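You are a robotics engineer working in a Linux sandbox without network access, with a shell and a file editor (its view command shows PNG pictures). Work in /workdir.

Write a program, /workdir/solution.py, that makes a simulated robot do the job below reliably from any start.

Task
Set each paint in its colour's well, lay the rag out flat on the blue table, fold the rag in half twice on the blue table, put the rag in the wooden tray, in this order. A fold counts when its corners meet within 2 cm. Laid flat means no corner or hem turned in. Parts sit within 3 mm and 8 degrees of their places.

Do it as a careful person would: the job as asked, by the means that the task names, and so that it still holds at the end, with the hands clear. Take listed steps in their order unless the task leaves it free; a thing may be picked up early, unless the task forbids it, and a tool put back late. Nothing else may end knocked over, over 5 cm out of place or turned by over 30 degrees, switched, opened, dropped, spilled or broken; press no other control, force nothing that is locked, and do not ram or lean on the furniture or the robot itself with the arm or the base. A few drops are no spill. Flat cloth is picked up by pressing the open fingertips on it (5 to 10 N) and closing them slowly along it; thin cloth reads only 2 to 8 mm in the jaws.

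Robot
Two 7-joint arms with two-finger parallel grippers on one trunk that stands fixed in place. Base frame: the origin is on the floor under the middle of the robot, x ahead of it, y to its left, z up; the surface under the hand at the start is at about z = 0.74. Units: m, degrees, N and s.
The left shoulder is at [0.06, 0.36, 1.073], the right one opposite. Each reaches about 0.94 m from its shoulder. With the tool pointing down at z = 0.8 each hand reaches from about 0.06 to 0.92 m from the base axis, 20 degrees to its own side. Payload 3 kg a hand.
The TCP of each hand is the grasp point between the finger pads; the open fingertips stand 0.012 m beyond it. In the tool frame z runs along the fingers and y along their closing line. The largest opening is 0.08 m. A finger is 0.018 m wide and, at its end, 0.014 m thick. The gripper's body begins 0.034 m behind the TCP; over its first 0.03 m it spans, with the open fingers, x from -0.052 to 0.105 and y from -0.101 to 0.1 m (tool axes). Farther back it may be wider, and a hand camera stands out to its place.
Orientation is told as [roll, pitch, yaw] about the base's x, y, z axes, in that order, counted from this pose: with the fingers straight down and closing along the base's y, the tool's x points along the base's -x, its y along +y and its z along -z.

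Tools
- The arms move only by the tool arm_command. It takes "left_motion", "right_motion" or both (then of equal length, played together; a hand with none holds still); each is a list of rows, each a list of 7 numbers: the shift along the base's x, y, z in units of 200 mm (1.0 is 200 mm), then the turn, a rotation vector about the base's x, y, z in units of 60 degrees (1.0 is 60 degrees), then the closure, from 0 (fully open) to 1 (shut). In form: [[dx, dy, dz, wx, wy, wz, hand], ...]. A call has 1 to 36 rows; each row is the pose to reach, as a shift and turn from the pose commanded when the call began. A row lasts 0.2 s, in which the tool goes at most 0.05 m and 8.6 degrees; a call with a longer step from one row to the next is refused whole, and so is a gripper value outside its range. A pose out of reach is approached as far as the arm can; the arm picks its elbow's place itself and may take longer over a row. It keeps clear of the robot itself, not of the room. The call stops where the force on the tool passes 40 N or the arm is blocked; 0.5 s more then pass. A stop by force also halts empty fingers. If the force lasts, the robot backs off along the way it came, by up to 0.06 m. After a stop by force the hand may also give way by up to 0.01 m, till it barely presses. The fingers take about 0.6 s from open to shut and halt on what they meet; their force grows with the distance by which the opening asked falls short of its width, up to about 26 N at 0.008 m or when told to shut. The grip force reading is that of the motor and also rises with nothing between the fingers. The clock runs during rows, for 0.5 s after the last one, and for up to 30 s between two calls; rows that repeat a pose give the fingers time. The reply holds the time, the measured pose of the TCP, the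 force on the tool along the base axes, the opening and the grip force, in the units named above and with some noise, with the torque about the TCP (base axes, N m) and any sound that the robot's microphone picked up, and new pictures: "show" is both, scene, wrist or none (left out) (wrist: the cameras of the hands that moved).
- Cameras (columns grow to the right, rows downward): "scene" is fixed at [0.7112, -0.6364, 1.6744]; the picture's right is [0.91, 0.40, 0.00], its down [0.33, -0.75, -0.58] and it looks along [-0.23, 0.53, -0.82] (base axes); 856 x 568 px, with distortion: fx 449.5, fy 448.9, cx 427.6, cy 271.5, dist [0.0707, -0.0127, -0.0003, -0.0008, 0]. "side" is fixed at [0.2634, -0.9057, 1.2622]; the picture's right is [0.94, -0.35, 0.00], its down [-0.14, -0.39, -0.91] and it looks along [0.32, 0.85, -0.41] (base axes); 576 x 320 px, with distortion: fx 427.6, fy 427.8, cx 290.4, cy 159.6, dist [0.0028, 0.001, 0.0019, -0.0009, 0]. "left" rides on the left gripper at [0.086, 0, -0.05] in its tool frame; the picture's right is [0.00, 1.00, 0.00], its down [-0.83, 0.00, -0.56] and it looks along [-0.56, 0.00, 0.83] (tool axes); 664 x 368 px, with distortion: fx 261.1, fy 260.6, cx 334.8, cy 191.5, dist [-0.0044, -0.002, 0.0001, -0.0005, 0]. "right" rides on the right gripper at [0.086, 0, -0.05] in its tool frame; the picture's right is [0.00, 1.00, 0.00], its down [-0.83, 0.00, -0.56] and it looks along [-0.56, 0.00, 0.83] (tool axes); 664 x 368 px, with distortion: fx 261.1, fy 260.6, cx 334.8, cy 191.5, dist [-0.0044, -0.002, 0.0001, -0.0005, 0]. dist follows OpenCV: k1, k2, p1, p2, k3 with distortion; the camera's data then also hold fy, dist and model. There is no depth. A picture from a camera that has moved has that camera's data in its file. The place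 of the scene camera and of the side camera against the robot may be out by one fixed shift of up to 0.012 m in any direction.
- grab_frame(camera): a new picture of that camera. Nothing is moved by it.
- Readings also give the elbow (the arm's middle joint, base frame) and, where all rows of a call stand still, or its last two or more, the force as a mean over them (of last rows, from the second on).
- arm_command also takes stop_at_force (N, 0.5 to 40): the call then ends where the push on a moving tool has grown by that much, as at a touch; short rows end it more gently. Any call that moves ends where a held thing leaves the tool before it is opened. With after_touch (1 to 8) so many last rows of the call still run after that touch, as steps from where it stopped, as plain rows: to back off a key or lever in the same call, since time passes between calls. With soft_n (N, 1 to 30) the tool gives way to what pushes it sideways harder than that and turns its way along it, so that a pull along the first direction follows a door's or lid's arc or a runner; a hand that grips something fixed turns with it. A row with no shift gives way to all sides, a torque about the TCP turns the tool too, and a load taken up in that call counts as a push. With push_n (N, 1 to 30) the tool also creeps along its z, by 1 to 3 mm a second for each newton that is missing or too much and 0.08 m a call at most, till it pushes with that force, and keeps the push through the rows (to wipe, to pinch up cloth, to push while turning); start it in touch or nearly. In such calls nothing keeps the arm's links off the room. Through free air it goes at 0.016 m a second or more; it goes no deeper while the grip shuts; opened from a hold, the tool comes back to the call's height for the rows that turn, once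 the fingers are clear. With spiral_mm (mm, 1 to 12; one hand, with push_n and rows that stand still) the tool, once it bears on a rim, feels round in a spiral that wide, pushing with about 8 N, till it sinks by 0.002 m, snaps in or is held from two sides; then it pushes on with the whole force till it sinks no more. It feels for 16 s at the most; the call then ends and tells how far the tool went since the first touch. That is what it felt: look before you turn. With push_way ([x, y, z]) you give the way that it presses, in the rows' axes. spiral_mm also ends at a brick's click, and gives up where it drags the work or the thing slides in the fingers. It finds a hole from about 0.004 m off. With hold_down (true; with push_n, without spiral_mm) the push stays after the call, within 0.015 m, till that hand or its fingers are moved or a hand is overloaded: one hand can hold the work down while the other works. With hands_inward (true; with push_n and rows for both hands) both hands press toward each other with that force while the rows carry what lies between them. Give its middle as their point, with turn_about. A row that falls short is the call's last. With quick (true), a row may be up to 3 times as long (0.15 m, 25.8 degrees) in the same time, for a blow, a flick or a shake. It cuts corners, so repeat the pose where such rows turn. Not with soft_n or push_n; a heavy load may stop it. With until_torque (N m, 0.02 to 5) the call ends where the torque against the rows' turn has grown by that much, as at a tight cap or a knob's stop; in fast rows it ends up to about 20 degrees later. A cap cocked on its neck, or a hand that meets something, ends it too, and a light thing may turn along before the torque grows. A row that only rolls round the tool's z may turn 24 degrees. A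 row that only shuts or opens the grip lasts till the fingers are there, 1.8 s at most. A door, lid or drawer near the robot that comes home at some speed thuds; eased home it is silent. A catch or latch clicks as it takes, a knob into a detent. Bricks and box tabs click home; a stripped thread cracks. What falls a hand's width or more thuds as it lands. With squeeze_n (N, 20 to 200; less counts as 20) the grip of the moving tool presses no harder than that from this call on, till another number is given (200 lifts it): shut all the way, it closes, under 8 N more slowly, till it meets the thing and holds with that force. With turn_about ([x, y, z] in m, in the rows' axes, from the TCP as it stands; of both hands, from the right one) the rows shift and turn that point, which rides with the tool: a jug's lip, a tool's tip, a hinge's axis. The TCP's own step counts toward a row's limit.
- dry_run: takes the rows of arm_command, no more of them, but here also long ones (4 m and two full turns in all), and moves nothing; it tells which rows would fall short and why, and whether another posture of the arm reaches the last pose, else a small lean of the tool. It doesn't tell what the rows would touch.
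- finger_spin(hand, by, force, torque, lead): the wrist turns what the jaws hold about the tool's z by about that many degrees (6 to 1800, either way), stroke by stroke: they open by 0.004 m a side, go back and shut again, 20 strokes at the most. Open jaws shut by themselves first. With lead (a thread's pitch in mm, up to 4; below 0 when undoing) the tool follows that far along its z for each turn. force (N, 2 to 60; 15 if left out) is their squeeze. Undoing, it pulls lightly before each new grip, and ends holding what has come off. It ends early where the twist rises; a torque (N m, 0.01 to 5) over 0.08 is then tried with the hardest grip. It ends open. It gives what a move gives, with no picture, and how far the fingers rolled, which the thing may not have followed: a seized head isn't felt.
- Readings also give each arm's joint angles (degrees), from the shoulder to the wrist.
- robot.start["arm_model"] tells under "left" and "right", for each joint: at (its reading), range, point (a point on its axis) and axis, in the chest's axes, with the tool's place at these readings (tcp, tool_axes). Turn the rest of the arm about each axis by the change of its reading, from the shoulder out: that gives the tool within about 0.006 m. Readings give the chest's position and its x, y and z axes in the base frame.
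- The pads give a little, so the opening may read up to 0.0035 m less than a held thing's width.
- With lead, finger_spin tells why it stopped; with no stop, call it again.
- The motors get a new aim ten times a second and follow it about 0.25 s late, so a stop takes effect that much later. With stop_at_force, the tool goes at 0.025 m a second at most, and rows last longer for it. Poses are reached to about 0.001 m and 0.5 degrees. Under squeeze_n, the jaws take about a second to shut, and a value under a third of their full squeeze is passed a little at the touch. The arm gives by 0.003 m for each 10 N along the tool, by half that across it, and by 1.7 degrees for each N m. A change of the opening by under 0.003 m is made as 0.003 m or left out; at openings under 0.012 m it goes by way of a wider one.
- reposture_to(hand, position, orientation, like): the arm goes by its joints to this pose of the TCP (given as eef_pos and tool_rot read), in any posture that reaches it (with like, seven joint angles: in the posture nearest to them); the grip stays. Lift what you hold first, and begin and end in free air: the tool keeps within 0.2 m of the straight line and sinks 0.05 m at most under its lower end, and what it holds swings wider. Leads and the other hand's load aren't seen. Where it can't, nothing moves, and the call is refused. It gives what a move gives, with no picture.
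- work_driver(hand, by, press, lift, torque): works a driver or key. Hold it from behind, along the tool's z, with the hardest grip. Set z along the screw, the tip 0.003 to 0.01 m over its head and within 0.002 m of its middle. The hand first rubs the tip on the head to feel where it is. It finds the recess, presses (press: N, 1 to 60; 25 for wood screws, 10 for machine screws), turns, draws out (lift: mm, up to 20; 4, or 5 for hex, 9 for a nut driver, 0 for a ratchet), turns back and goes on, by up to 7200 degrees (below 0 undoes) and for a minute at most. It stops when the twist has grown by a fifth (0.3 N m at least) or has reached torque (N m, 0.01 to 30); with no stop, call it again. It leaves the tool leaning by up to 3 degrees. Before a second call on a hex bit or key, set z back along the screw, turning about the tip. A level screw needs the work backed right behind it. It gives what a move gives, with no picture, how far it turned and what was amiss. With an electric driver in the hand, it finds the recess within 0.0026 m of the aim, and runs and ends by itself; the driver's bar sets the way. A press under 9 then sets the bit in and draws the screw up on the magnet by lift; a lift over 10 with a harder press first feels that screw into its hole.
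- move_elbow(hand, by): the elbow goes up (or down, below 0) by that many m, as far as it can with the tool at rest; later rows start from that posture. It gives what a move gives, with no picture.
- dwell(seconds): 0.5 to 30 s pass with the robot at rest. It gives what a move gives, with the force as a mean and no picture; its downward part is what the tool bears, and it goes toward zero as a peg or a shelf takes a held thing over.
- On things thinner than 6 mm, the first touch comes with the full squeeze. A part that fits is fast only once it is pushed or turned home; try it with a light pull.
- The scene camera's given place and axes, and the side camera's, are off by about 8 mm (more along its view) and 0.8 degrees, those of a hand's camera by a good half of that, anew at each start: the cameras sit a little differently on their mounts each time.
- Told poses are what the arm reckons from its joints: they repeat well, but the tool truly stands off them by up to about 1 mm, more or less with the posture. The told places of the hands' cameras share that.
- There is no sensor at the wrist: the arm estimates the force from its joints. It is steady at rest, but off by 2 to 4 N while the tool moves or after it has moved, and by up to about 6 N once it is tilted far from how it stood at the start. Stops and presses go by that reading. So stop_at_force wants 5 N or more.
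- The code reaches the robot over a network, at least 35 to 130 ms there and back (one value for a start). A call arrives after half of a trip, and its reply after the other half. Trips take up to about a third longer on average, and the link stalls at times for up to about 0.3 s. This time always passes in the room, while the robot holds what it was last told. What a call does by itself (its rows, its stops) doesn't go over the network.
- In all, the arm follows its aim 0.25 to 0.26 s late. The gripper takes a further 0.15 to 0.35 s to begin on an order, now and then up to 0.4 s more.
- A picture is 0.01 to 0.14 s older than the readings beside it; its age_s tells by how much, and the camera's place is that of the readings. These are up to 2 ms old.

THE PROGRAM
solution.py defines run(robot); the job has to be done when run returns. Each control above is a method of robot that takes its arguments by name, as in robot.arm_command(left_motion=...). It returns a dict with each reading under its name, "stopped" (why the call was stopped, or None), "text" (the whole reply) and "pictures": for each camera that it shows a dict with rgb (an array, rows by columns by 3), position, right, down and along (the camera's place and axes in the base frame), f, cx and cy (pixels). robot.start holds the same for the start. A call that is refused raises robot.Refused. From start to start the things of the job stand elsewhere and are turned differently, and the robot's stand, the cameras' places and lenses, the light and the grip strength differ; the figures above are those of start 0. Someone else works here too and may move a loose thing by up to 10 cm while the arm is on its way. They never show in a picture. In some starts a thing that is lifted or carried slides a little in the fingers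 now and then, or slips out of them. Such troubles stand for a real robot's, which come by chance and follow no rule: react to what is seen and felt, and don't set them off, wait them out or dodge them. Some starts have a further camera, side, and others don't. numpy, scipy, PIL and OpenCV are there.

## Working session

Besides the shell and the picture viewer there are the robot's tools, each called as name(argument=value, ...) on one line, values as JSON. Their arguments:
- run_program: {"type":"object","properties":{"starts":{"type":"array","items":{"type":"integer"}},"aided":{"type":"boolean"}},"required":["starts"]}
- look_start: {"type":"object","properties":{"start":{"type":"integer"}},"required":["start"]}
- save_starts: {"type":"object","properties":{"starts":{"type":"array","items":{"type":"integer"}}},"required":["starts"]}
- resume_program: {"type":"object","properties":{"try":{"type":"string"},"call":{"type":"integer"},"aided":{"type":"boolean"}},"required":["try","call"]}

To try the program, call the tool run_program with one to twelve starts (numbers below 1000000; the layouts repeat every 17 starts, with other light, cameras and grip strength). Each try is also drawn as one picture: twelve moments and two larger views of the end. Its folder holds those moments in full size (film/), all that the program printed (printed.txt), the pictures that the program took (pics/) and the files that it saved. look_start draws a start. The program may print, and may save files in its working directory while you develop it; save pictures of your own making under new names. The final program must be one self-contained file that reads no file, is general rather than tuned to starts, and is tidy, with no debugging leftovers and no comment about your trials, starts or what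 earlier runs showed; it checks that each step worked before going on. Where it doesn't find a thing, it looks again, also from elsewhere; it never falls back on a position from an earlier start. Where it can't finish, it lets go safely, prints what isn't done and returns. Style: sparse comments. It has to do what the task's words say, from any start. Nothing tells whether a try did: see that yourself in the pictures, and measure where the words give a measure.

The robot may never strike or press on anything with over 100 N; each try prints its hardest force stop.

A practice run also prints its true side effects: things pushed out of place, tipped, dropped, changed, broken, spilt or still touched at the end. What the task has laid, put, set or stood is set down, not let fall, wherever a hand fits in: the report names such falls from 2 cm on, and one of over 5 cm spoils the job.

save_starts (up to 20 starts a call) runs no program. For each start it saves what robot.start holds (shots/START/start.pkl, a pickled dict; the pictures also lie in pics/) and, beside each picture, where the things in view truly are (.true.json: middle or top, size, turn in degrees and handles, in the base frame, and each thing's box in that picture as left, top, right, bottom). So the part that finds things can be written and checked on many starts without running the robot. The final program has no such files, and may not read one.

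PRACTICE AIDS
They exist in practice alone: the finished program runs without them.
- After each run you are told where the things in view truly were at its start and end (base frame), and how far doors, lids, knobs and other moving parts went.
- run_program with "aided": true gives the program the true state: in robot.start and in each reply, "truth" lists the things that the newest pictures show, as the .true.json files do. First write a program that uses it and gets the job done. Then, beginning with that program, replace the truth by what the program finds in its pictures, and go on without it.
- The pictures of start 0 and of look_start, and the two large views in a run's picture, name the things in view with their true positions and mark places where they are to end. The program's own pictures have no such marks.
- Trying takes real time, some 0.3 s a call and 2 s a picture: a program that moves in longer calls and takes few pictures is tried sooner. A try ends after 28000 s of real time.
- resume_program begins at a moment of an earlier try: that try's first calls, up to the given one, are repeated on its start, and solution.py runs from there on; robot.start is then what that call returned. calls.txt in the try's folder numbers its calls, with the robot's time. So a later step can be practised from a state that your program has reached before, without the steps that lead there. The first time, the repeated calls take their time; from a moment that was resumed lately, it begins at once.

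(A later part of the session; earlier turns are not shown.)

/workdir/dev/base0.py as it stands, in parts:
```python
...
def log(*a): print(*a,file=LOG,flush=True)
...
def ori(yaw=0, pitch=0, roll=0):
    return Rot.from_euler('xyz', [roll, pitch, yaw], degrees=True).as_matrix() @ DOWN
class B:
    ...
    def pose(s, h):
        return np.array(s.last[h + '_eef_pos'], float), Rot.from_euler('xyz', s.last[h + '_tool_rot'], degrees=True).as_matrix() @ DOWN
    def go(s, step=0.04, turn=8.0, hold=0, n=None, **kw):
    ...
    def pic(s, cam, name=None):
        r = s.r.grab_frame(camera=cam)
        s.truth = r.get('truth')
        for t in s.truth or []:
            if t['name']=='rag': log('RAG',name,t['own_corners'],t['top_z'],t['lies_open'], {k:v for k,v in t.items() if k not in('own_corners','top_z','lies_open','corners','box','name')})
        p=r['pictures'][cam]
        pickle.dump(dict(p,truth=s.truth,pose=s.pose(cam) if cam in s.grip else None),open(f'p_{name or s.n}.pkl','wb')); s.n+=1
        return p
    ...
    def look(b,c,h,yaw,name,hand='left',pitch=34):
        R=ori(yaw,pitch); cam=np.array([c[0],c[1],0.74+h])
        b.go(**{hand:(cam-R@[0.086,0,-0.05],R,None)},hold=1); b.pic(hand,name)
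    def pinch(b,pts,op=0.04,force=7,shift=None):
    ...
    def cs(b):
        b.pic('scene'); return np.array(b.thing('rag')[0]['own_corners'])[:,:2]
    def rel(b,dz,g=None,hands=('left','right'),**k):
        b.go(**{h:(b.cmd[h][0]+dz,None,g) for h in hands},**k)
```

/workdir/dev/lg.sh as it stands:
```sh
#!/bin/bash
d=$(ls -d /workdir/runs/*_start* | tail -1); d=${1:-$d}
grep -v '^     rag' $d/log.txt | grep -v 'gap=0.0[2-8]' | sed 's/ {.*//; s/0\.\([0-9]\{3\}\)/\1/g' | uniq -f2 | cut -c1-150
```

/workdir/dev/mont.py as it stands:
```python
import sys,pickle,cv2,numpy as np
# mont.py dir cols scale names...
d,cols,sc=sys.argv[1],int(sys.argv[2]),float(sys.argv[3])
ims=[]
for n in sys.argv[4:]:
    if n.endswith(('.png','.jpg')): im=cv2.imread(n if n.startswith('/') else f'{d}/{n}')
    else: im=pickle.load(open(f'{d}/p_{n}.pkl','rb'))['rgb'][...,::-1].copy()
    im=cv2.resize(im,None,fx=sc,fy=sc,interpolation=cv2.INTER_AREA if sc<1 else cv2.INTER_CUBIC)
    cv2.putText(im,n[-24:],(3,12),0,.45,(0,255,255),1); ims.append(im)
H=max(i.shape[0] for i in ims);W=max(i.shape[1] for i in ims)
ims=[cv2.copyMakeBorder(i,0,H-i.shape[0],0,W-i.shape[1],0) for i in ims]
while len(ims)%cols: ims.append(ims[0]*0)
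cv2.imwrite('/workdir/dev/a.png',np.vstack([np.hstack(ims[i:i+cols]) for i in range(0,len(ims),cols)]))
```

View /workdir/dev/a.png

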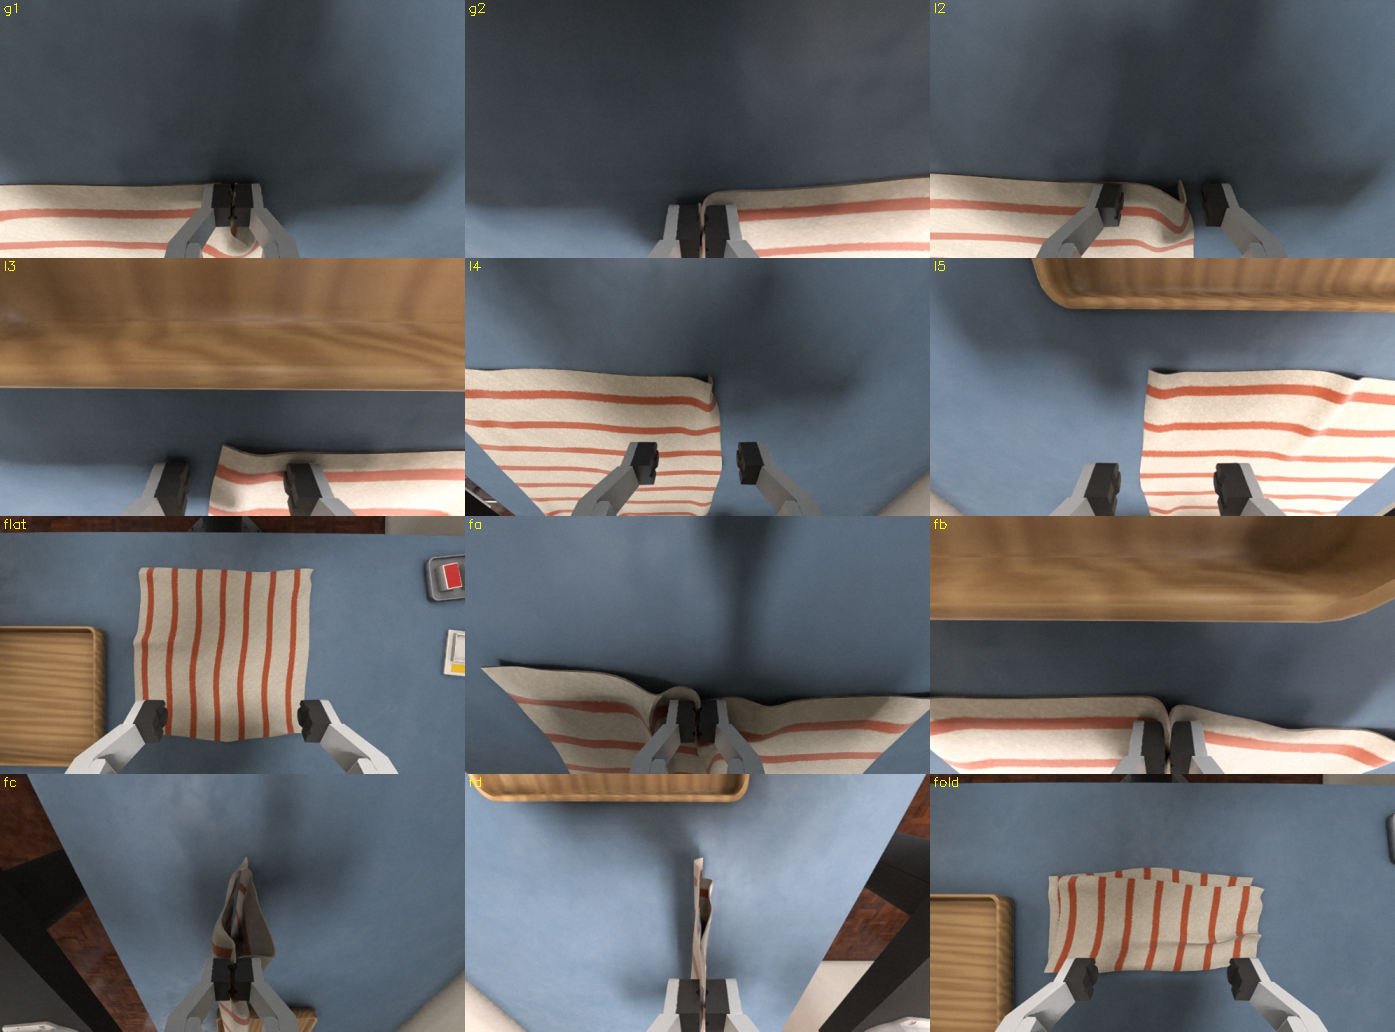

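```bash
cd /workdir; grep -n grab runs/008_start10/calls.txt | tail -9 | tr '\n' ';'; cat > dev/e8.py <<'E'
def run(robot):
    b=B(robot); c=b.cs()
    L=c[0]+[0.018,-0.013]; Rr=c[1]+[0.018,0.013]
    b.go(left=([*L,0.88],ori(-90),0.5),right=([*Rr,0.88],ori(90),0.5))
    b.pinch({'left':(L,ori(-90)),'right':(Rr,ori(90))},op=0.044)
    b.pic('left','g1');b.pic('right','g2')
    w=np.linalg.norm(L-Rr); y=0.05
    def path(P,w,**k): b.go(left=[([x,y+w/2,z],None,None) for x,z in P],right=[([x,y-w/2,z],None,None) for x,z in P],**k)
    path([(0.45,0.85),(0.5,1.0),(0.42,1.06)],w,hold=5)
    path([(0.44,1.04),(0.52,0.96),(0.62,0.87)],w,step=0.02,hold=2)
    path([(0.55,0.85),(0.50,0.82)],w,step=0.02,hold=2)
    b.pic('left','h1');b.pic('right','h2');c=b.cs()
    L=c[3]+[0.015,-0.013]; Rr=c[2]+[0.015,0.013]
    b.go(left=[([*(L+[.02,0]),0.785],None,None),([*L,0.76],None,None)],right=[([*(Rr+[.02,0]),0.785],None,None),([*Rr,0.76],None,None)],step=0.015,hold=2)
    b.pic('left','l1');b.pic('right','l2')
    b.go(left=(None,None,0.4),right=(None,None,0.4),n=1,hold=1)
    b.rel([0,0,.06],step=0.02);b.pic('left','l4');b.pic('right','l5')
    b.go(right=([0.45,-0.3,1.0],None,0),left=([0.45,0.25,1.0],None,0))
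    b.look([0.52,0.05],0.28,0,'fold')
E
cat dev/base0.py dev/e8.py > solution.py
```

```text
78:78 139.6 s grab_frame;79:79 139.7 s grab_frame;82:82 146.2 s grab_frame;83:83 146.3 s grab_frame;91:91 162.9 s grab_frame;92:92 162.9 s grab_frame;94:94 166.0 s grab_frame;95:95 166.1 s grab_frame;101:101 180.9 s grab_frame;
```

resume_program(try="runs/008_start10", call=83, aided=true)

```text
start 10: the program ran to its end; ended at 181 s after 26 calls; force stops 0; side effects: cloth tray was pushed out of place; picture: runs/009_start10/film.png
truly, at the start (base frame, m): enamel palette middle [0.577, 0.557, 0.745], turned 84.0 degrees; paint pan middle [0.419, 0.531, 0.751], turned -83.0 degrees; paint pan middle [0.43, 0.439, 0.751], turned -78.0 degrees; paint pan middle [0.408, 0.623, 0.751], turned -88.0 degrees; paint pan middle [0.414, 0.577, 0.751], turned -78.0 degrees; paint pan middle [0.425, 0.485, 0.751], turned -88.0 degrees; rag middle [0.567, 0.244, 0.75], its own corners [[0.426, 0.344, 0.741], [0.429, 0.17, 0.744], [0.714, 0.123, 0.741], [0.704, 0.335, 0.741]], 59% lying open; blue table top [0.695, 0.24, 0.74], turned 90.0 degrees; cloth tray top [0.636, -0.047, 0.745], turned -86.0 degrees; wooden tray middle [0.636, -0.047, 0.755], turned -86.0 degrees; grey paint tray middle [0.419, 0.531, 0.745], turned -83.0 degrees
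truly, at the end (base frame, m): enamel palette middle [0.577, 0.557, 0.745], turned 84.0 degrees; paint pan middle [0.419, 0.531, 0.751], turned -83.0 degrees; paint pan middle [0.43, 0.439, 0.751], turned -78.0 degrees; paint pan middle [0.408, 0.623, 0.751], turned -88.0 degrees; paint pan middle [0.414, 0.577, 0.751], turned -78.0 degrees; paint pan middle [0.425, 0.485, 0.751], turned -88.0 degrees; rag middle [0.507, 0.036, 0.743], its own corners [[0.439, 0.193, 0.768], [0.446, -0.115, 0.743], [0.434, -0.119, 0.749], [0.436, 0.198, 0.746]], 51% lying open; blue table top [0.695, 0.24, 0.74], turned 90.0 degrees; cloth tray top [0.644, -0.302, 0.745], turned -90.0 degrees; wooden tray middle [0.644, -0.302, 0.755], turned -90.0 degrees
```

```bash
cd /workdir; dev/lg.sh; python3 dev/mont.py runs/009_start10 3 0.7 g1 g2 h1 h2 l1 l2 l4 l5 fold
```

```text
RAG None [[417, 194, 749], [414, -118, 742], [714, -132, 741], [0.71, 184, 741]] 756 0.99
l t=158.3 12s [4348 181  754 ] F=[1.2, -1.8, 6.3] gap=0026 gf=20.4 
r t=158.3 12s [ 4311 -1036  7539] F=[-0.2, -1.4, 11.0] gap=0026 gf=20.4 
l t=159.6 6s [4337 1806 7548] F=[-0.1, -1.4, 1.1] gap=0026 gf=19.8 
r t=159.6 6s [ 431  -104   7549] F=[0.2, -0.7, -0.5] gap=0026 gf=19.9 
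RAG g1 [[433, 185, 768], [431, -115, 742], [707, -137, 741], [721, 0.18, 741]] 768 0.96
l t=163.5 16s [4193 193  1.0571] F=[0.5, -0.1, 0.8] gap=0026 gf=20.3 
r t=163.5 16s [ 4197 -0934  1.0567] F=[0.3, 0.1, -1.4] gap=0026 gf=20.2 
l t=167.5 18s [6189 1932 867 ] F=[0.3, 0.0, 1.2] gap=0026 gf=20.5 
r t=167.5 18s [ 6199 -0942  8665] F=[1.6, 0.5, -0.9] gap=0026 gf=19.7 
l t=169.9 9s [4992 1933 8175] F=[0.0, -0.5, 0.5] gap=0026 gf=19.6 
r t=169.9 9s [ 4998 -0936  817 ] F=[1.0, 0.2, 0.6] gap=0026 gf=20.2 
RAG h1 [[499, 198, 831], [499, -104, 804], [443, -117, 0.75], [435, 199, 748]] 831 0.52
l t=172.5 9s [4495 1866 7572] F=[0.0, -1.7, 0.5] gap=0026 gf=20.4 
r t=172.5 9s [ 4578 -1042  7574] F=[1.1, 0.7, 0.1] gap=0026 gf=20.0 
RAG l1 [[449, 191, 771], [457, -115, 745], [434, -119, 748], [436, 199, 744]] 771 0.51
RAG l4 [[439, 193, 768], [446, -115, 743], [434, -119, 749], [436, 198, 746]] 768 0.51
```

View /workdir/dev/a.png

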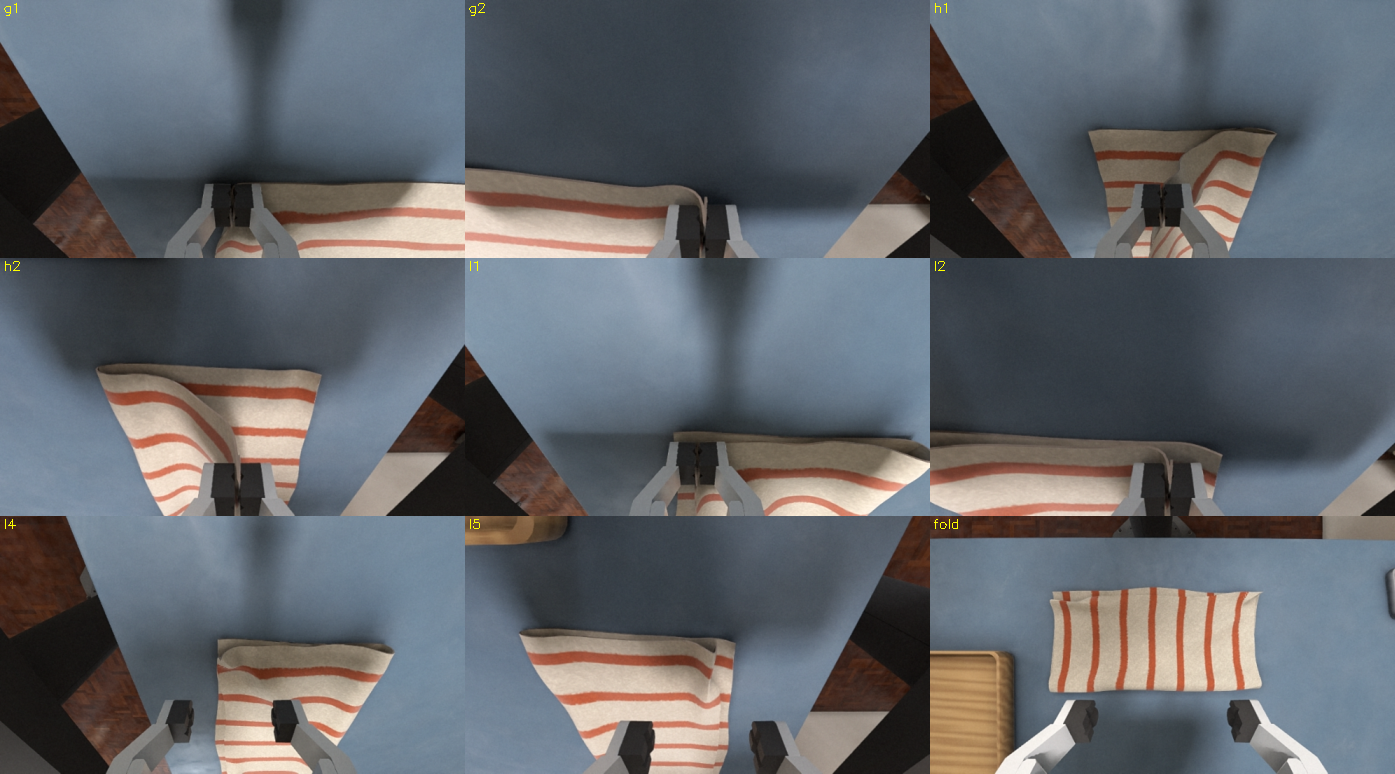

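```bash
cd /workdir; tail -1 runs/009_start10/calls.txt; cat >> dev/base0.py <<'E'
    def pin(b,h,p,R,op,force=7,shift=(0,0),rate=0.004,z0=0.80):
        g=1-op/0.08
        b.go(**{h:[([*p,0.88],R,g),([*p,0.764],R,g)]},hold=1)
        b.go(**{h:([*p,0.745],R,g)},stop_at_force=6)
        if rate:
            n=max(1,int((op-0.0128)/rate))
            b.go(**{h:(b.cmd[h][0]+[*(np.array(shift)+[1e-5,0]),0],None,0.84)},n=n,push_n=force)
        b.go(**{h:(None,None,1)},n=1,hold=3,push_n=force,squeeze_n=26)
E
cat > dev/e9.py <<'E'
def run(robot):
    b=B(robot); c=b.cs()
    b.pin('right',c[1]+[0.012,0.032],ori(0),0.044)
    b.pic('right','a1'); b.rel([0,0,.04],hands=['right'],step=0.01,hold=2); b.pic('right','a2')
    b.pin('left',c[3]+[0.018,-0.018],ori(-45),0.072)
    b.pic('left','b1'); b.rel([0,0,.04],hands=['left'],step=0.01,hold=2); b.pic('left','b2')
    b.rel([0,0,-.036],step=0.01,hold=1)
    b.go(left=(None,None,0.3),right=(None,None,0.4),n=1,hold=1)
    b.rel([0,0,.06],step=0.02);b.pic('right','a3');b.pic('left','b3')
E
cat dev/base0.py dev/e9.py > solution.py
```

```text
109 181.3 s grab_frame
```

resume_program(try="runs/009_start10", call=109, aided=true)

```text
start 10: the program ran to its end; ended at 211 s after 20 calls; force stops 0; side effects: cloth tray was pushed out of place; picture: runs/010_start10/film.png
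truly, at the start (base frame, m): enamel palette middle [0.577, 0.557, 0.745], turned 84.0 degrees; paint pan middle [0.419, 0.531, 0.751], turned -83.0 degrees; paint pan middle [0.43, 0.439, 0.751], turned -78.0 degrees; paint pan middle [0.408, 0.623, 0.751], turned -88.0 degrees; paint pan middle [0.414, 0.577, 0.751], turned -78.0 degrees; paint pan middle [0.425, 0.485, 0.751], turned -88.0 degrees; rag middle [0.567, 0.244, 0.75], its own corners [[0.426, 0.344, 0.741], [0.429, 0.17, 0.744], [0.714, 0.123, 0.741], [0.704, 0.335, 0.741]], 59% lying open; blue table top [0.695, 0.24, 0.74], turned 90.0 degrees; cloth tray top [0.636, -0.047, 0.745], turned -86.0 degrees; wooden tray middle [0.636, -0.047, 0.755], turned -86.0 degrees; grey paint tray middle [0.419, 0.531, 0.745], turned -83.0 degrees
truly, at the end (base frame, m): enamel palette middle [0.577, 0.557, 0.745], turned 84.0 degrees; paint pan middle [0.419, 0.531, 0.751], turned -83.0 degrees; paint pan middle [0.43, 0.439, 0.751], turned -78.0 degrees; paint pan middle [0.408, 0.623, 0.751], turned -88.0 degrees; paint pan middle [0.414, 0.577, 0.751], turned -78.0 degrees; paint pan middle [0.425, 0.485, 0.751], turned -88.0 degrees; rag middle [0.503, 0.03, 0.744], its own corners [[0.41, 0.18, 0.747], [0.438, -0.103, 0.745], [0.43, -0.124, 0.746], [0.433, 0.193, 0.742]], 51% lying open; blue table top [0.695, 0.24, 0.74], turned 90.0 degrees; cloth tray top [0.644, -0.302, 0.745], turned -90.0 degrees; wooden tray middle [0.644, -0.302, 0.755], turned -90.0 degrees; grey paint tray middle [0.419, 0.531, 0.745], turned -83.0 degrees
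```

```bash
cd /workdir; dev/lg.sh; python3 dev/mont.py runs/010_start10 3 0.7 a1 a2 a3 b1 b2 b3
```

```text
RAG None [[439, 193, 768], [446, -115, 743], [434, -119, 749], [436, 198, 746]] 768 0.51
r t=188.9 6s [ 4587 -0833  7549] F=[1.8, -0.1, 7.3] gap=0122 gf=1.1 
r t=195.0 22s [ 4586 -0837  7549] F=[1.2, -1.7, 6.2] gap=0038 gf=2.9 
RAG a1 [[411, 181, 749], [435, -097, 748], [433, -115, 745], [433, 193, 742]] 758 0.51
r t=197.1 9s [ 4577 -0841  7922] F=[-0.4, 0.9, -1.4] gap=0038 gf=2.3 
RAG a2 [[411, 0.18, 748], [433, -094, 771], [431, -124, 746], [433, 193, 742]] 794 0.51
   TEXT ['left hand out of reach, approached as far as the arm can: row 1 (row 1: the arm would meet the other arm; short by 015 m and 0.0 degrees)']
   TEXT ["left hand out of reach, approached as far as the arm can: row 1 (row 1: the arm would meet the robot's body; short by 0.0 m and 0.0 degrees)
l t=204.6 6s [4541 0.18   7574] F=[-0.6, -1.0, 1.0] gap=0.0 gf=13.7 
   TEXT ["left hand out of reach, approached as far as the arm can: row 2 (row 2: the arm would meet the robot's body; short by 0.0 m and 0.0 degrees)
RAG b1 [[0.41, 0.18, 747], [433, -094, 771], [431, -124, 746], [433, 193, 742]] 794 0.51
l t=206.7 7s [4537 1802 7976] F=[-0.4, 0.1, -0.3] gap=0.0 gf=13.8 
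RAG b2 [[0.41, 0.18, 747], [433, -094, 771], [431, -124, 746], [433, 193, 742]] 794 0.51
l t=208.2 6s [4545 1802 7766] F=[0.1, -2.4, 0.7] gap=0.0 gf=13.4 
r t=208.2 6s [ 4578 -0841  7656] F=[0.2, -0.2, -0.6] gap=0038 gf=1.8 
   TEXT ['left hand out of reach, approached as far as the arm can: row 3 (row 3: the arm would meet the other arm; short by 006 m and 0.0 degrees)']
RAG a3 [[0.41, 0.18, 747], [438, -103, 745], [0.43, -124, 746], [433, 193, 742]] 769 0.51
```

View /workdir/dev/a.png

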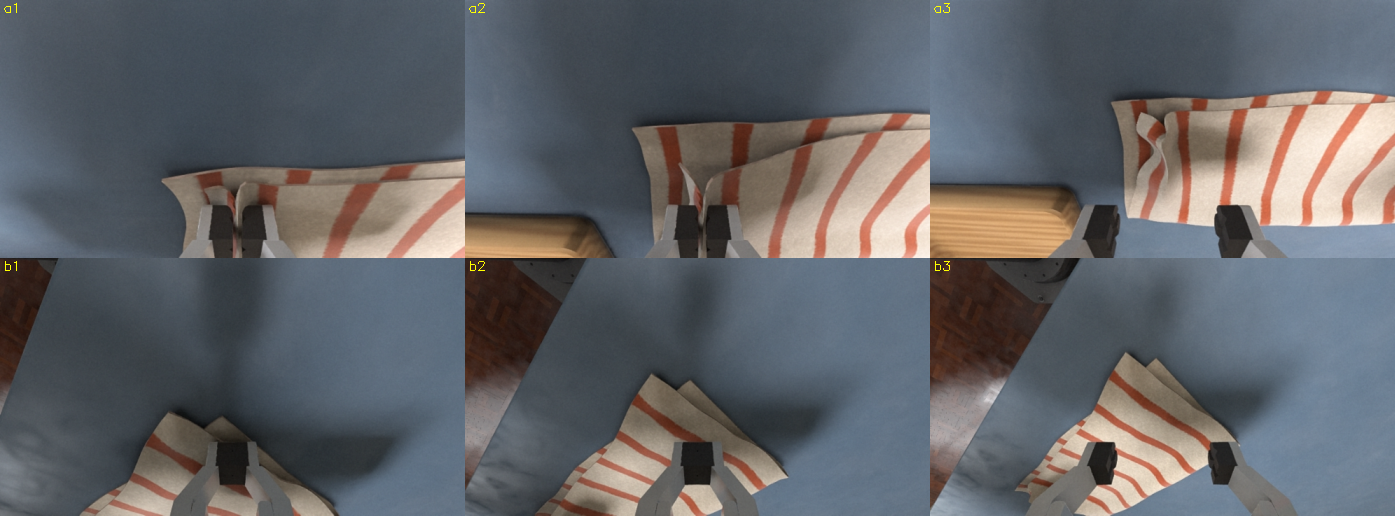

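```bash
cd /workdir; cat > dev/e9.py <<'E'
def run(robot):
    b=B(robot); c=b.cs()
    b.go(left=([0.45,0.4,1.0],ori(0),0))
    b.pin('right',(c[1]+c[2])/2+[0.014,0.014],ori(45),0.076)
    b.pic('right','a1'); b.rel([0,0,.04],hands=['right'],step=0.01,hold=2); b.pic('right','a2')
    b.rel([0,0,-.037],hands=['right'],step=0.01,hold=1)
    b.go(right=(None,None,0.3),n=1,hold=1)
    b.rel([0,0,.06],hands=['right'],step=0.02);b.pic('right','a3')
    b.go(right=([0.45,-0.4,1.0],ori(0),0)); c=b.cs()
    b.pin('left',c[3]+[0.016,-0.018],ori(0,0,-5),0.05,shift=(0,-0.018))
    b.pic('left','b1'); b.rel([0,0,.04],hands=['left'],step=0.01,hold=2); b.pic('left','b2')
    b.rel([0,0,-.037],hands=['left'],step=0.01,hold=1)
    b.go(left=(None,None,0.4),n=1,hold=1)
    b.rel([0,0,.06],hands=['left'],step=0.02);b.pic('left','b3')
E
cat dev/base0.py dev/e9.py > solution.py
```

```text
(no output)
```

resume_program(try="runs/009_start10", call=109, aided=true)

```text
start 10: the program ran to its end; ended at 225 s after 26 calls; force stops 0; side effects: cloth tray was pushed out of place; picture: runs/011_start10/film.png
truly, at the start (base frame, m): enamel palette middle [0.577, 0.557, 0.745], turned 84.0 degrees; paint pan middle [0.419, 0.531, 0.751], turned -83.0 degrees; paint pan middle [0.43, 0.439, 0.751], turned -78.0 degrees; paint pan middle [0.408, 0.623, 0.751], turned -88.0 degrees; paint pan middle [0.414, 0.577, 0.751], turned -78.0 degrees; paint pan middle [0.425, 0.485, 0.751], turned -88.0 degrees; rag middle [0.567, 0.244, 0.75], its own corners [[0.426, 0.344, 0.741], [0.429, 0.17, 0.744], [0.714, 0.123, 0.741], [0.704, 0.335, 0.741]], 59% lying open; blue table top [0.695, 0.24, 0.74], turned 90.0 degrees; cloth tray top [0.636, -0.047, 0.745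], turned -86.0 degrees; wooden tray middle [0.636, -0.047, 0.755], turned -86.0 degrees; grey paint tray middle [0.419, 0.531, 0.745], turned -83.0 degrees
truly, at the end (base frame, m): enamel palette middle [0.577, 0.557, 0.745], turned 84.0 degrees; paint pan middle [0.419, 0.531, 0.751], turned -83.0 degrees; paint pan middle [0.43, 0.439, 0.751], turned -78.0 degrees; paint pan middle [0.408, 0.623, 0.751], turned -88.0 degrees; paint pan middle [0.414, 0.577, 0.751], turned -78.0 degrees; paint pan middle [0.425, 0.485, 0.751], turned -88.0 degrees; rag middle [0.504, 0.024, 0.745], its own corners [[0.411, 0.146, 0.751], [0.434, -0.122, 0.744], [0.432, -0.125, 0.743], [0.423, 0.154, 0.741]], 48% lying open; blue table top [0.695, 0.24, 0.74], turned 90.0 degrees; cloth tray top [0.644, -0.302, 0.745], turned -90.0 degrees; wooden tray middle [0.644, -0.302, 0.755], turned -90.0 degrees; grey paint tray middle [0.419, 0.531, 0.745], turned -83.0 degrees
```

```bash
cd /workdir; dev/lg.sh; python3 dev/mont.py runs/011_start10 3 0.7 a1 a2 a3 b1 b2 b3
```

```text
RAG None [[439, 193, 768], [446, -115, 743], [434, -119, 749], [436, 198, 746]] 768 0.51
r t=192.6 19s [ 4544 -1029  7535] F=[-0.8, -0.3, 6.0] gap=0125 gf=0.4 
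r t=198.7 25s [ 4542 -103   7534] F=[-0.5, 2.3, 8.1] gap=0045 gf=2.1 
RAG a1 [[416, 174, 752], [446, -106, 774], [438, -117, 765], [424, 175, 741]] 783 0.47
r t=200.8 9s [ 4542 -104   7901] F=[0.4, 1.1, -1.2] gap=0029 gf=19.9 
RAG a2 [[416, 173, 752], [0.45, -108, 812], [439, -0.12, 801], [424, 174, 741]] 819 0.45
r t=202.4 7s [ 4545 -1036  754 ] F=[1.4, -0.1, 0.2] gap=0029 gf=19.9 
RAG a3 [[417, 176, 752], [436, -124, 746], [433, -127, 744], [425, 176, 741]] 759 0.49
l t=214.4 11s [4411 1393 7542] F=[-0.4, 0.5, 6.8] gap=0147 gf=5.8 
l t=216.9 10s [4419 1395 7569] F=[0.8, 0.6, 10.5] gap=0083 gf=16.5 
RAG b1 [[423, 142, 756], [434, -122, 744], [432, -125, 743], [426, 145, 743]] 766 0.46
l t=218.9 8s [4403 1395 7944] F=[1.2, -0.3, 1.3] gap=0032 gf=6.1 
RAG b2 [[422, 0.14, 791], [434, -122, 744], [432, -125, 743], [425, 154, 749]] 791 0.47
l t=220.6 7s [4414 1396 7587] F=[-0.1, -1.1, 5.7] gap=0032 gf=5.7 
RAG b3 [[411, 146, 751], [434, -122, 744], [432, -125, 743], [423, 154, 741]] 762 0.48
```

View /workdir/dev/a.png

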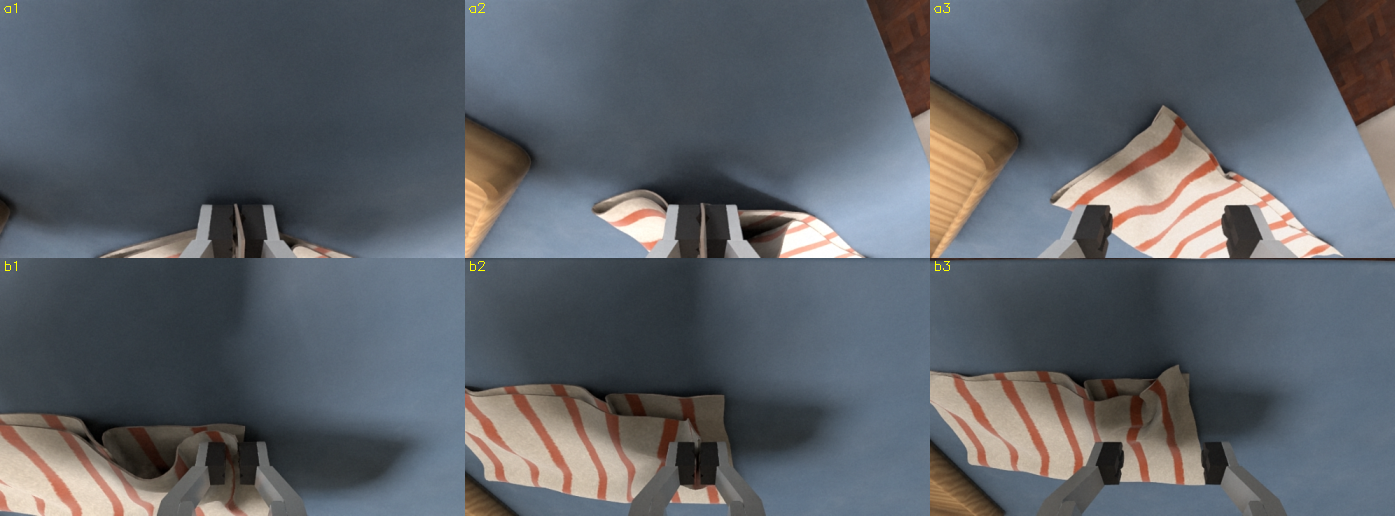

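```bash
cd /workdir
cat > dev/e10.py <<'E'
import re
def run(robot):
    b=B(robot)
    def rows(h,poses):
        p0,R0=b.cmd[h]
        return [[*((p-p0)/0.2).tolist(),*(Rot.from_matrix(R@R0.T).as_rotvec(degrees=True)/60).tolist(),0.9] for p,R in poses]
    first=True
    for c in ([0.55,0.0],[0.55,0.12],[0.55,-0.12]):
      for phi in (0,45,-45,60,-60,90,-90):
        d=np.array([np.sin(np.radians(phi)),np.cos(np.radians(phi)),0]); C=np.array([*c,0.80])
        out=[]
        for tilt,ex in ((0,0),(10,0),(20,0),(0,45),(15,45)):
            RL,RR=ori(-90-phi+ex,-tilt),ori(90-phi,-tilt)
            W=[0.4,0.3,0.25]+list(np.arange(0.22,0.05,-0.01))
            pre=lambda h,R:[(b.cmd[h][0]+[0,0,0],Rot.from_rotvec(0.5*Rot.from_matrix(R@b.cmd[h][1].T).as_rotvec()).as_matrix()@b.cmd[h][1])]
            r=robot.dry_run(left_motion=rows('left',pre('left',RL)+[(C+d*w/2,RL) for w in W]),right_motion=rows('right',pre('right',RR)+[(C-d*w/2,RR) for w in W]))
            if first: log(r['text']); first=False
            m=re.findall(r'row (\d+): ([^;]*);',r['text'])
            out.append([(round(W[int(a)-2],2),t[-12:]) for a,t in m][:2])
            pickle.dump(r['text'],open(f'd_{c[1]}_{phi}_{tilt}_{ex}.pkl','wb'))
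        log(c,phi,out)
E
cat dev/base0.py dev/e10.py > solution.py
```

```text
(no output)
```

run_program(starts=[10])

```text
start 10: the program ran to its end; ended at 8 s after 105 calls; force stops 0; side effects: none; picture: runs/012_start10/film.png
truly, at the start (base frame, m): enamel palette middle [0.577, 0.557, 0.745], turned 84.0 degrees; paint pan middle [0.419, 0.531, 0.751], turned -83.0 degrees; paint pan middle [0.43, 0.439, 0.751], turned -78.0 degrees; paint pan middle [0.408, 0.623, 0.751], turned -88.0 degrees; paint pan middle [0.414, 0.577, 0.751], turned -78.0 degrees; paint pan middle [0.425, 0.485, 0.751], turned -88.0 degrees; rag middle [0.567, 0.244, 0.75], its own corners [[0.426, 0.344, 0.741], [0.429, 0.17, 0.744], [0.714, 0.123, 0.741], [0.704, 0.335, 0.741]], 59% lying open; blue table top [0.695, 0.24, 0.74], turned 90.0 degrees; cloth tray top [0.636, -0.047, 0.745], turned -86.0 degrees; wooden tray middle [0.636, -0.047, 0.755], turned -86.0 degrees; grey paint tray middle [0.419, 0.531, 0.745], turned -83.0 degrees
truly, at the end (base frame, m): enamel palette middle [0.577, 0.557, 0.745], turned 84.0 degrees; paint pan middle [0.419, 0.531, 0.751], turned -83.0 degrees; paint pan middle [0.43, 0.439, 0.751], turned -78.0 degrees; paint pan middle [0.408, 0.623, 0.751], turned -88.0 degrees; paint pan middle [0.414, 0.577, 0.751], turned -78.0 degrees; paint pan middle [0.425, 0.485, 0.751], turned -88.0 degrees; rag middle [0.567, 0.244, 0.75], its own corners [[0.426, 0.344, 0.741], [0.429, 0.17, 0.744], [0.714, 0.123, 0.741], [0.704, 0.335, 0.741]], 59% lying open; blue table top [0.695, 0.24, 0.74], turned 90.0 degrees; cloth tray top [0.636, -0.047, 0.745], turned -86.0 degrees; wooden tray middle [0.636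, -0.047, 0.755], turned -86.0 degrees; grey paint tray middle [0.419, 0.531, 0.745], turned -83.0 degrees
```

```bash
cd /workdir; cut -c1-420 runs/012_start10/log.txt | head -12
```

```text
every row is in reach
[0.55, 0.0] 0 [[], [], [], [], []]
[0.55, 0.0] 45 [[], [], [], [], []]
[0.55, 0.0] -45 [[(np.float64(0.13), 'he other arm')], [], [], [(np.float64(0.13), 'he other arm')], []]
[0.55, 0.0] 60 [[], [], [], [], []]
[0.55, 0.0] -60 [[], [], [], [], []]
[0.55, 0.0] 90 [[], [(0.4, 'is stretched')], [(0.4, 'is stretched')], [], []]
[0.55, 0.0] -90 [[(np.float64(0.22), 'he other arm')], [(0.4, 'is stretched')], [(0.4, 'is stretched')], [], [(np.float64(0.12), 'he other arm'), (0.4, 'is stretched')]]
[0.55, 0.12] 0 [[], [], [], [], []]
[0.55, 0.12] 45 [[], [], [], [], []]
[0.55, 0.12] -45 [[], [], [], [], []]
[0.55, 0.12] 60 [[], [], [], [], []]
```

```bash
cd /workdir; cat > dev/e10.py <<'E'
def run(robot):
    b=B(robot)
    for c,phi,tl,tr,ex in (([0.5,-0.08],0,0,0,0),([0.5,-0.08],0,12,12,45),([0.5,-0.08],-45,0,0,0),([0.5,-0.08],-45,12,12,0),([0.5,-0.08],-45,12,12,45),([0.58,-0.08],-60,12,12,0),([0.58,-0.08],-90,15,10,0),([0.35,-0.08],-45,12,12,0),([0.5,0.08],45,0,0,0),([0.5,0.08],45,12,12,0),([0.58,0.08],60,12,12,0),([0.58,0.08],90,10,15,0)):
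        d=np.array([np.sin(np.radians(phi)),np.cos(np.radians(phi)),0]); C=np.array([*c,0.81])
        RL,RR=ori(-90-phi+ex,-tl),ori(90-phi,-tr)
        Y=np.array([0,.12,0])
        b.go(left=(b.pose('left')[0]+Y*.7,None,1),right=(b.pose('right')[0]-Y*.7,None,1))
        b.go(left=(C+d*.1+Y,RL,1),right=(C-d*.1-Y,RR,1))
        b.go(left=(C+d*.1,RL,1),right=(C-d*.1,RR,1),stop_at_force=8)
        r=b.go(left=(C+d*.03,RL,1),right=(C-d*.03,RR,1),stop_at_force=8,step=0.005)
        log('RES',c,phi,tl,tr,ex,round(np.linalg.norm(b.pose('left')[0]-b.pose('right')[0]),3),bool(r['stopped']),'other arm' in r['text'],r['left_joint angles'],r['right_joint angles'])
        b.pic('scene',f'{phi}_{tl}_{ex}_{c[0]}');b.pic('side',f's{phi}_{tl}_{ex}_{c[0]}')
E
cat dev/base0.py dev/e10.py > solution.py
```

```text
(no output)
```

run_program(starts=[10], aided=true)

```text
start 10: the program ran to its end; ended at 153 s after 72 calls; force stops 0; side effects: none; picture: runs/013_start10/film.png
truly, at the start (base frame, m): enamel palette middle [0.577, 0.557, 0.745], turned 84.0 degrees; paint pan middle [0.419, 0.531, 0.751], turned -83.0 degrees; paint pan middle [0.43, 0.439, 0.751], turned -78.0 degrees; paint pan middle [0.408, 0.623, 0.751], turned -88.0 degrees; paint pan middle [0.414, 0.577, 0.751], turned -78.0 degrees; paint pan middle [0.425, 0.485, 0.751], turned -88.0 degrees; rag middle [0.567, 0.244, 0.75], its own corners [[0.426, 0.344, 0.741], [0.429, 0.17, 0.744], [0.714, 0.123, 0.741], [0.704, 0.335, 0.741]], 59% lying open; blue table top [0.695, 0.24, 0.74], turned 90.0 degrees; cloth tray top [0.636, -0.047, 0.745], turned -86.0 degrees; wooden tray middle [0.636, -0.047, 0.755], turned -86.0 degrees; grey paint tray middle [0.419, 0.531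, 0.745], turned -83.0 degrees
truly, at the end (base frame, m): enamel palette middle [0.577, 0.557, 0.745], turned 84.0 degrees; paint pan middle [0.419, 0.531, 0.751], turned -83.0 degrees; paint pan middle [0.43, 0.439, 0.751], turned -78.0 degrees; paint pan middle [0.408, 0.623, 0.751], turned -88.0 degrees; paint pan middle [0.414, 0.577, 0.751], turned -78.0 degrees; paint pan middle [0.425, 0.485, 0.751], turned -88.0 degrees; rag middle [0.567, 0.244, 0.75], its own corners [[0.426, 0.344, 0.741], [0.429, 0.17, 0.744], [0.714, 0.123, 0.741], [0.704, 0.335, 0.741]], 59% lying open; blue table top [0.695, 0.24, 0.74], turned 90.0 degrees; cloth tray top [0.636, -0.047, 0.745], turned -86.0 degrees; wooden tray middle [0.636, -0.047, 0.755], turned -86.0 degrees
```

```bash
cd /workdir; grep RES runs/013_start10/log.txt | cut -c1-170; grep TEXT runs/013_start10/log.txt | cut -c1-160 | head; python3 dev/mont.py runs/013_start10 2 0.7 0_0_0_0.5 -45_12_0_0.5 -90_15_0_0.58 45_12_0_0.5
```

```text
RES [0.5, -0.08] 0 0 0 0 0.104 True True [16.8, 33.4, 24.0, 117.8, -23.9, 33.5, -32.6] [16.4, 20.6, 9.8, 137.4, -8.5, 22.8, -56.6]
RES [0.5, -0.08] 0 12 12 45 0.082 True True [31.7, 30.1, 8.9, 125.1, -13.4, 13.5, 6.5] [3.4, 22.0, 22.8, 139.9, 9.0, 14.7, -74.6]
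RES [0.5, -0.08] -45 0 0 0 0.104 True True [31.0, 29.2, 13.3, 122.2, -13.2, 29.9, 9.1] [-10.2, 30.0, 34.5, 128.2, -33.5, 30.9, -84.4]
RES [0.5, -0.08] -45 12 12 0 0.083 True True [36.5, 28.4, 6.9, 127.8, -13.0, 12.4, 9.9] [-19.0, 34.6, 42.4, 126.8, -21.0, 33.6, -97.8]
RES [0.5, -0.08] -45 12 12 45 0.102 False True [63.3, 28.3, -16.7, 128.2, -3.2, 16.7, 51.9] [-35.9, 49.1, 58.8, 123.7, -46.5, 43.6, -81.9]
RES [0.58, -0.08] -60 12 12 0 0.102 False False [39.7, 33.5, 0.5, 117.7, -8.2, 17.2, 17.7] [-28.3, 58.2, 57.3, 103.4, -45.9, 56.9, -102.0]
RES [0.58, -0.08] -90 15 10 0 0.108 False True [61.6, 35.3, -18.0, 117.1, -2.3, 18.6, 49.8] [-31.6, 78.4, 74.6, 96.0, -70.8, 78.6, -120.8]
RES [0.35, -0.08] -45 12 12 0 0.112 False False [119.1, 30.7, -48.3, 142.0, 71.3, 17.1, -36.7] [-57.1, 70.6, 75.5, 144.8, -79.3, 58.7, -54.9]
RES [0.5, 0.08] 45 0 0 0 0.095 True True [32.2, 21.0, -4.2, 136.2, 3.6, 23.1, -110.1] [-21.3, 67.3, 70.0, 113.9, -75.4, 63.5, 40.2]
RES [0.5, 0.08] 45 12 12 0 0.083 True True [-18.1, 34.0, 41.6, 127.0, -20.2, 33.3, -98.3] [-24.1, 67.7, 69.9, 120.6, -89.7, 54.1, 50.7]
RES [0.58, 0.08] 60 12 12 0 0.083 True True [-32.2, 66.5, 65.0, 102.1, -56.0, 63.4, -96.3] [-18.7, 69.0, 67.5, 108.2, -86.6, 56.0, 57.3]
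RES [0.58, 0.08] 90 10 15 0 0.124 True True [-25.0, 70.0, 65.7, 92.2, -60.1, 71.6, -125.0] [-12.4, 65.5, 66.2, 108.6, -88.5, 61.2, 94.3]
   TEXT ['left hand out of reach, approached as far as the arm can: row 11 (row 11: the arm would meet the other arm; short by 0.004 m and 0.0 degrees)']
   TEXT ['left hand out of reach, approached as far as the arm can: row 13 (row 13: the arm would meet the other arm; short by 0.004 m and 0.0 degrees)']
   TEXT ['stops so far: 1']
   TEXT ['stops so far: 1']
   TEXT ['stops so far: 1']
   TEXT ['stops so far: 1']
   TEXT ['stops so far: 1']
   TEXT ['stops so far: 1']
   TEXT ['stops so far: 1']
   TEXT ['stops so far: 1']
```

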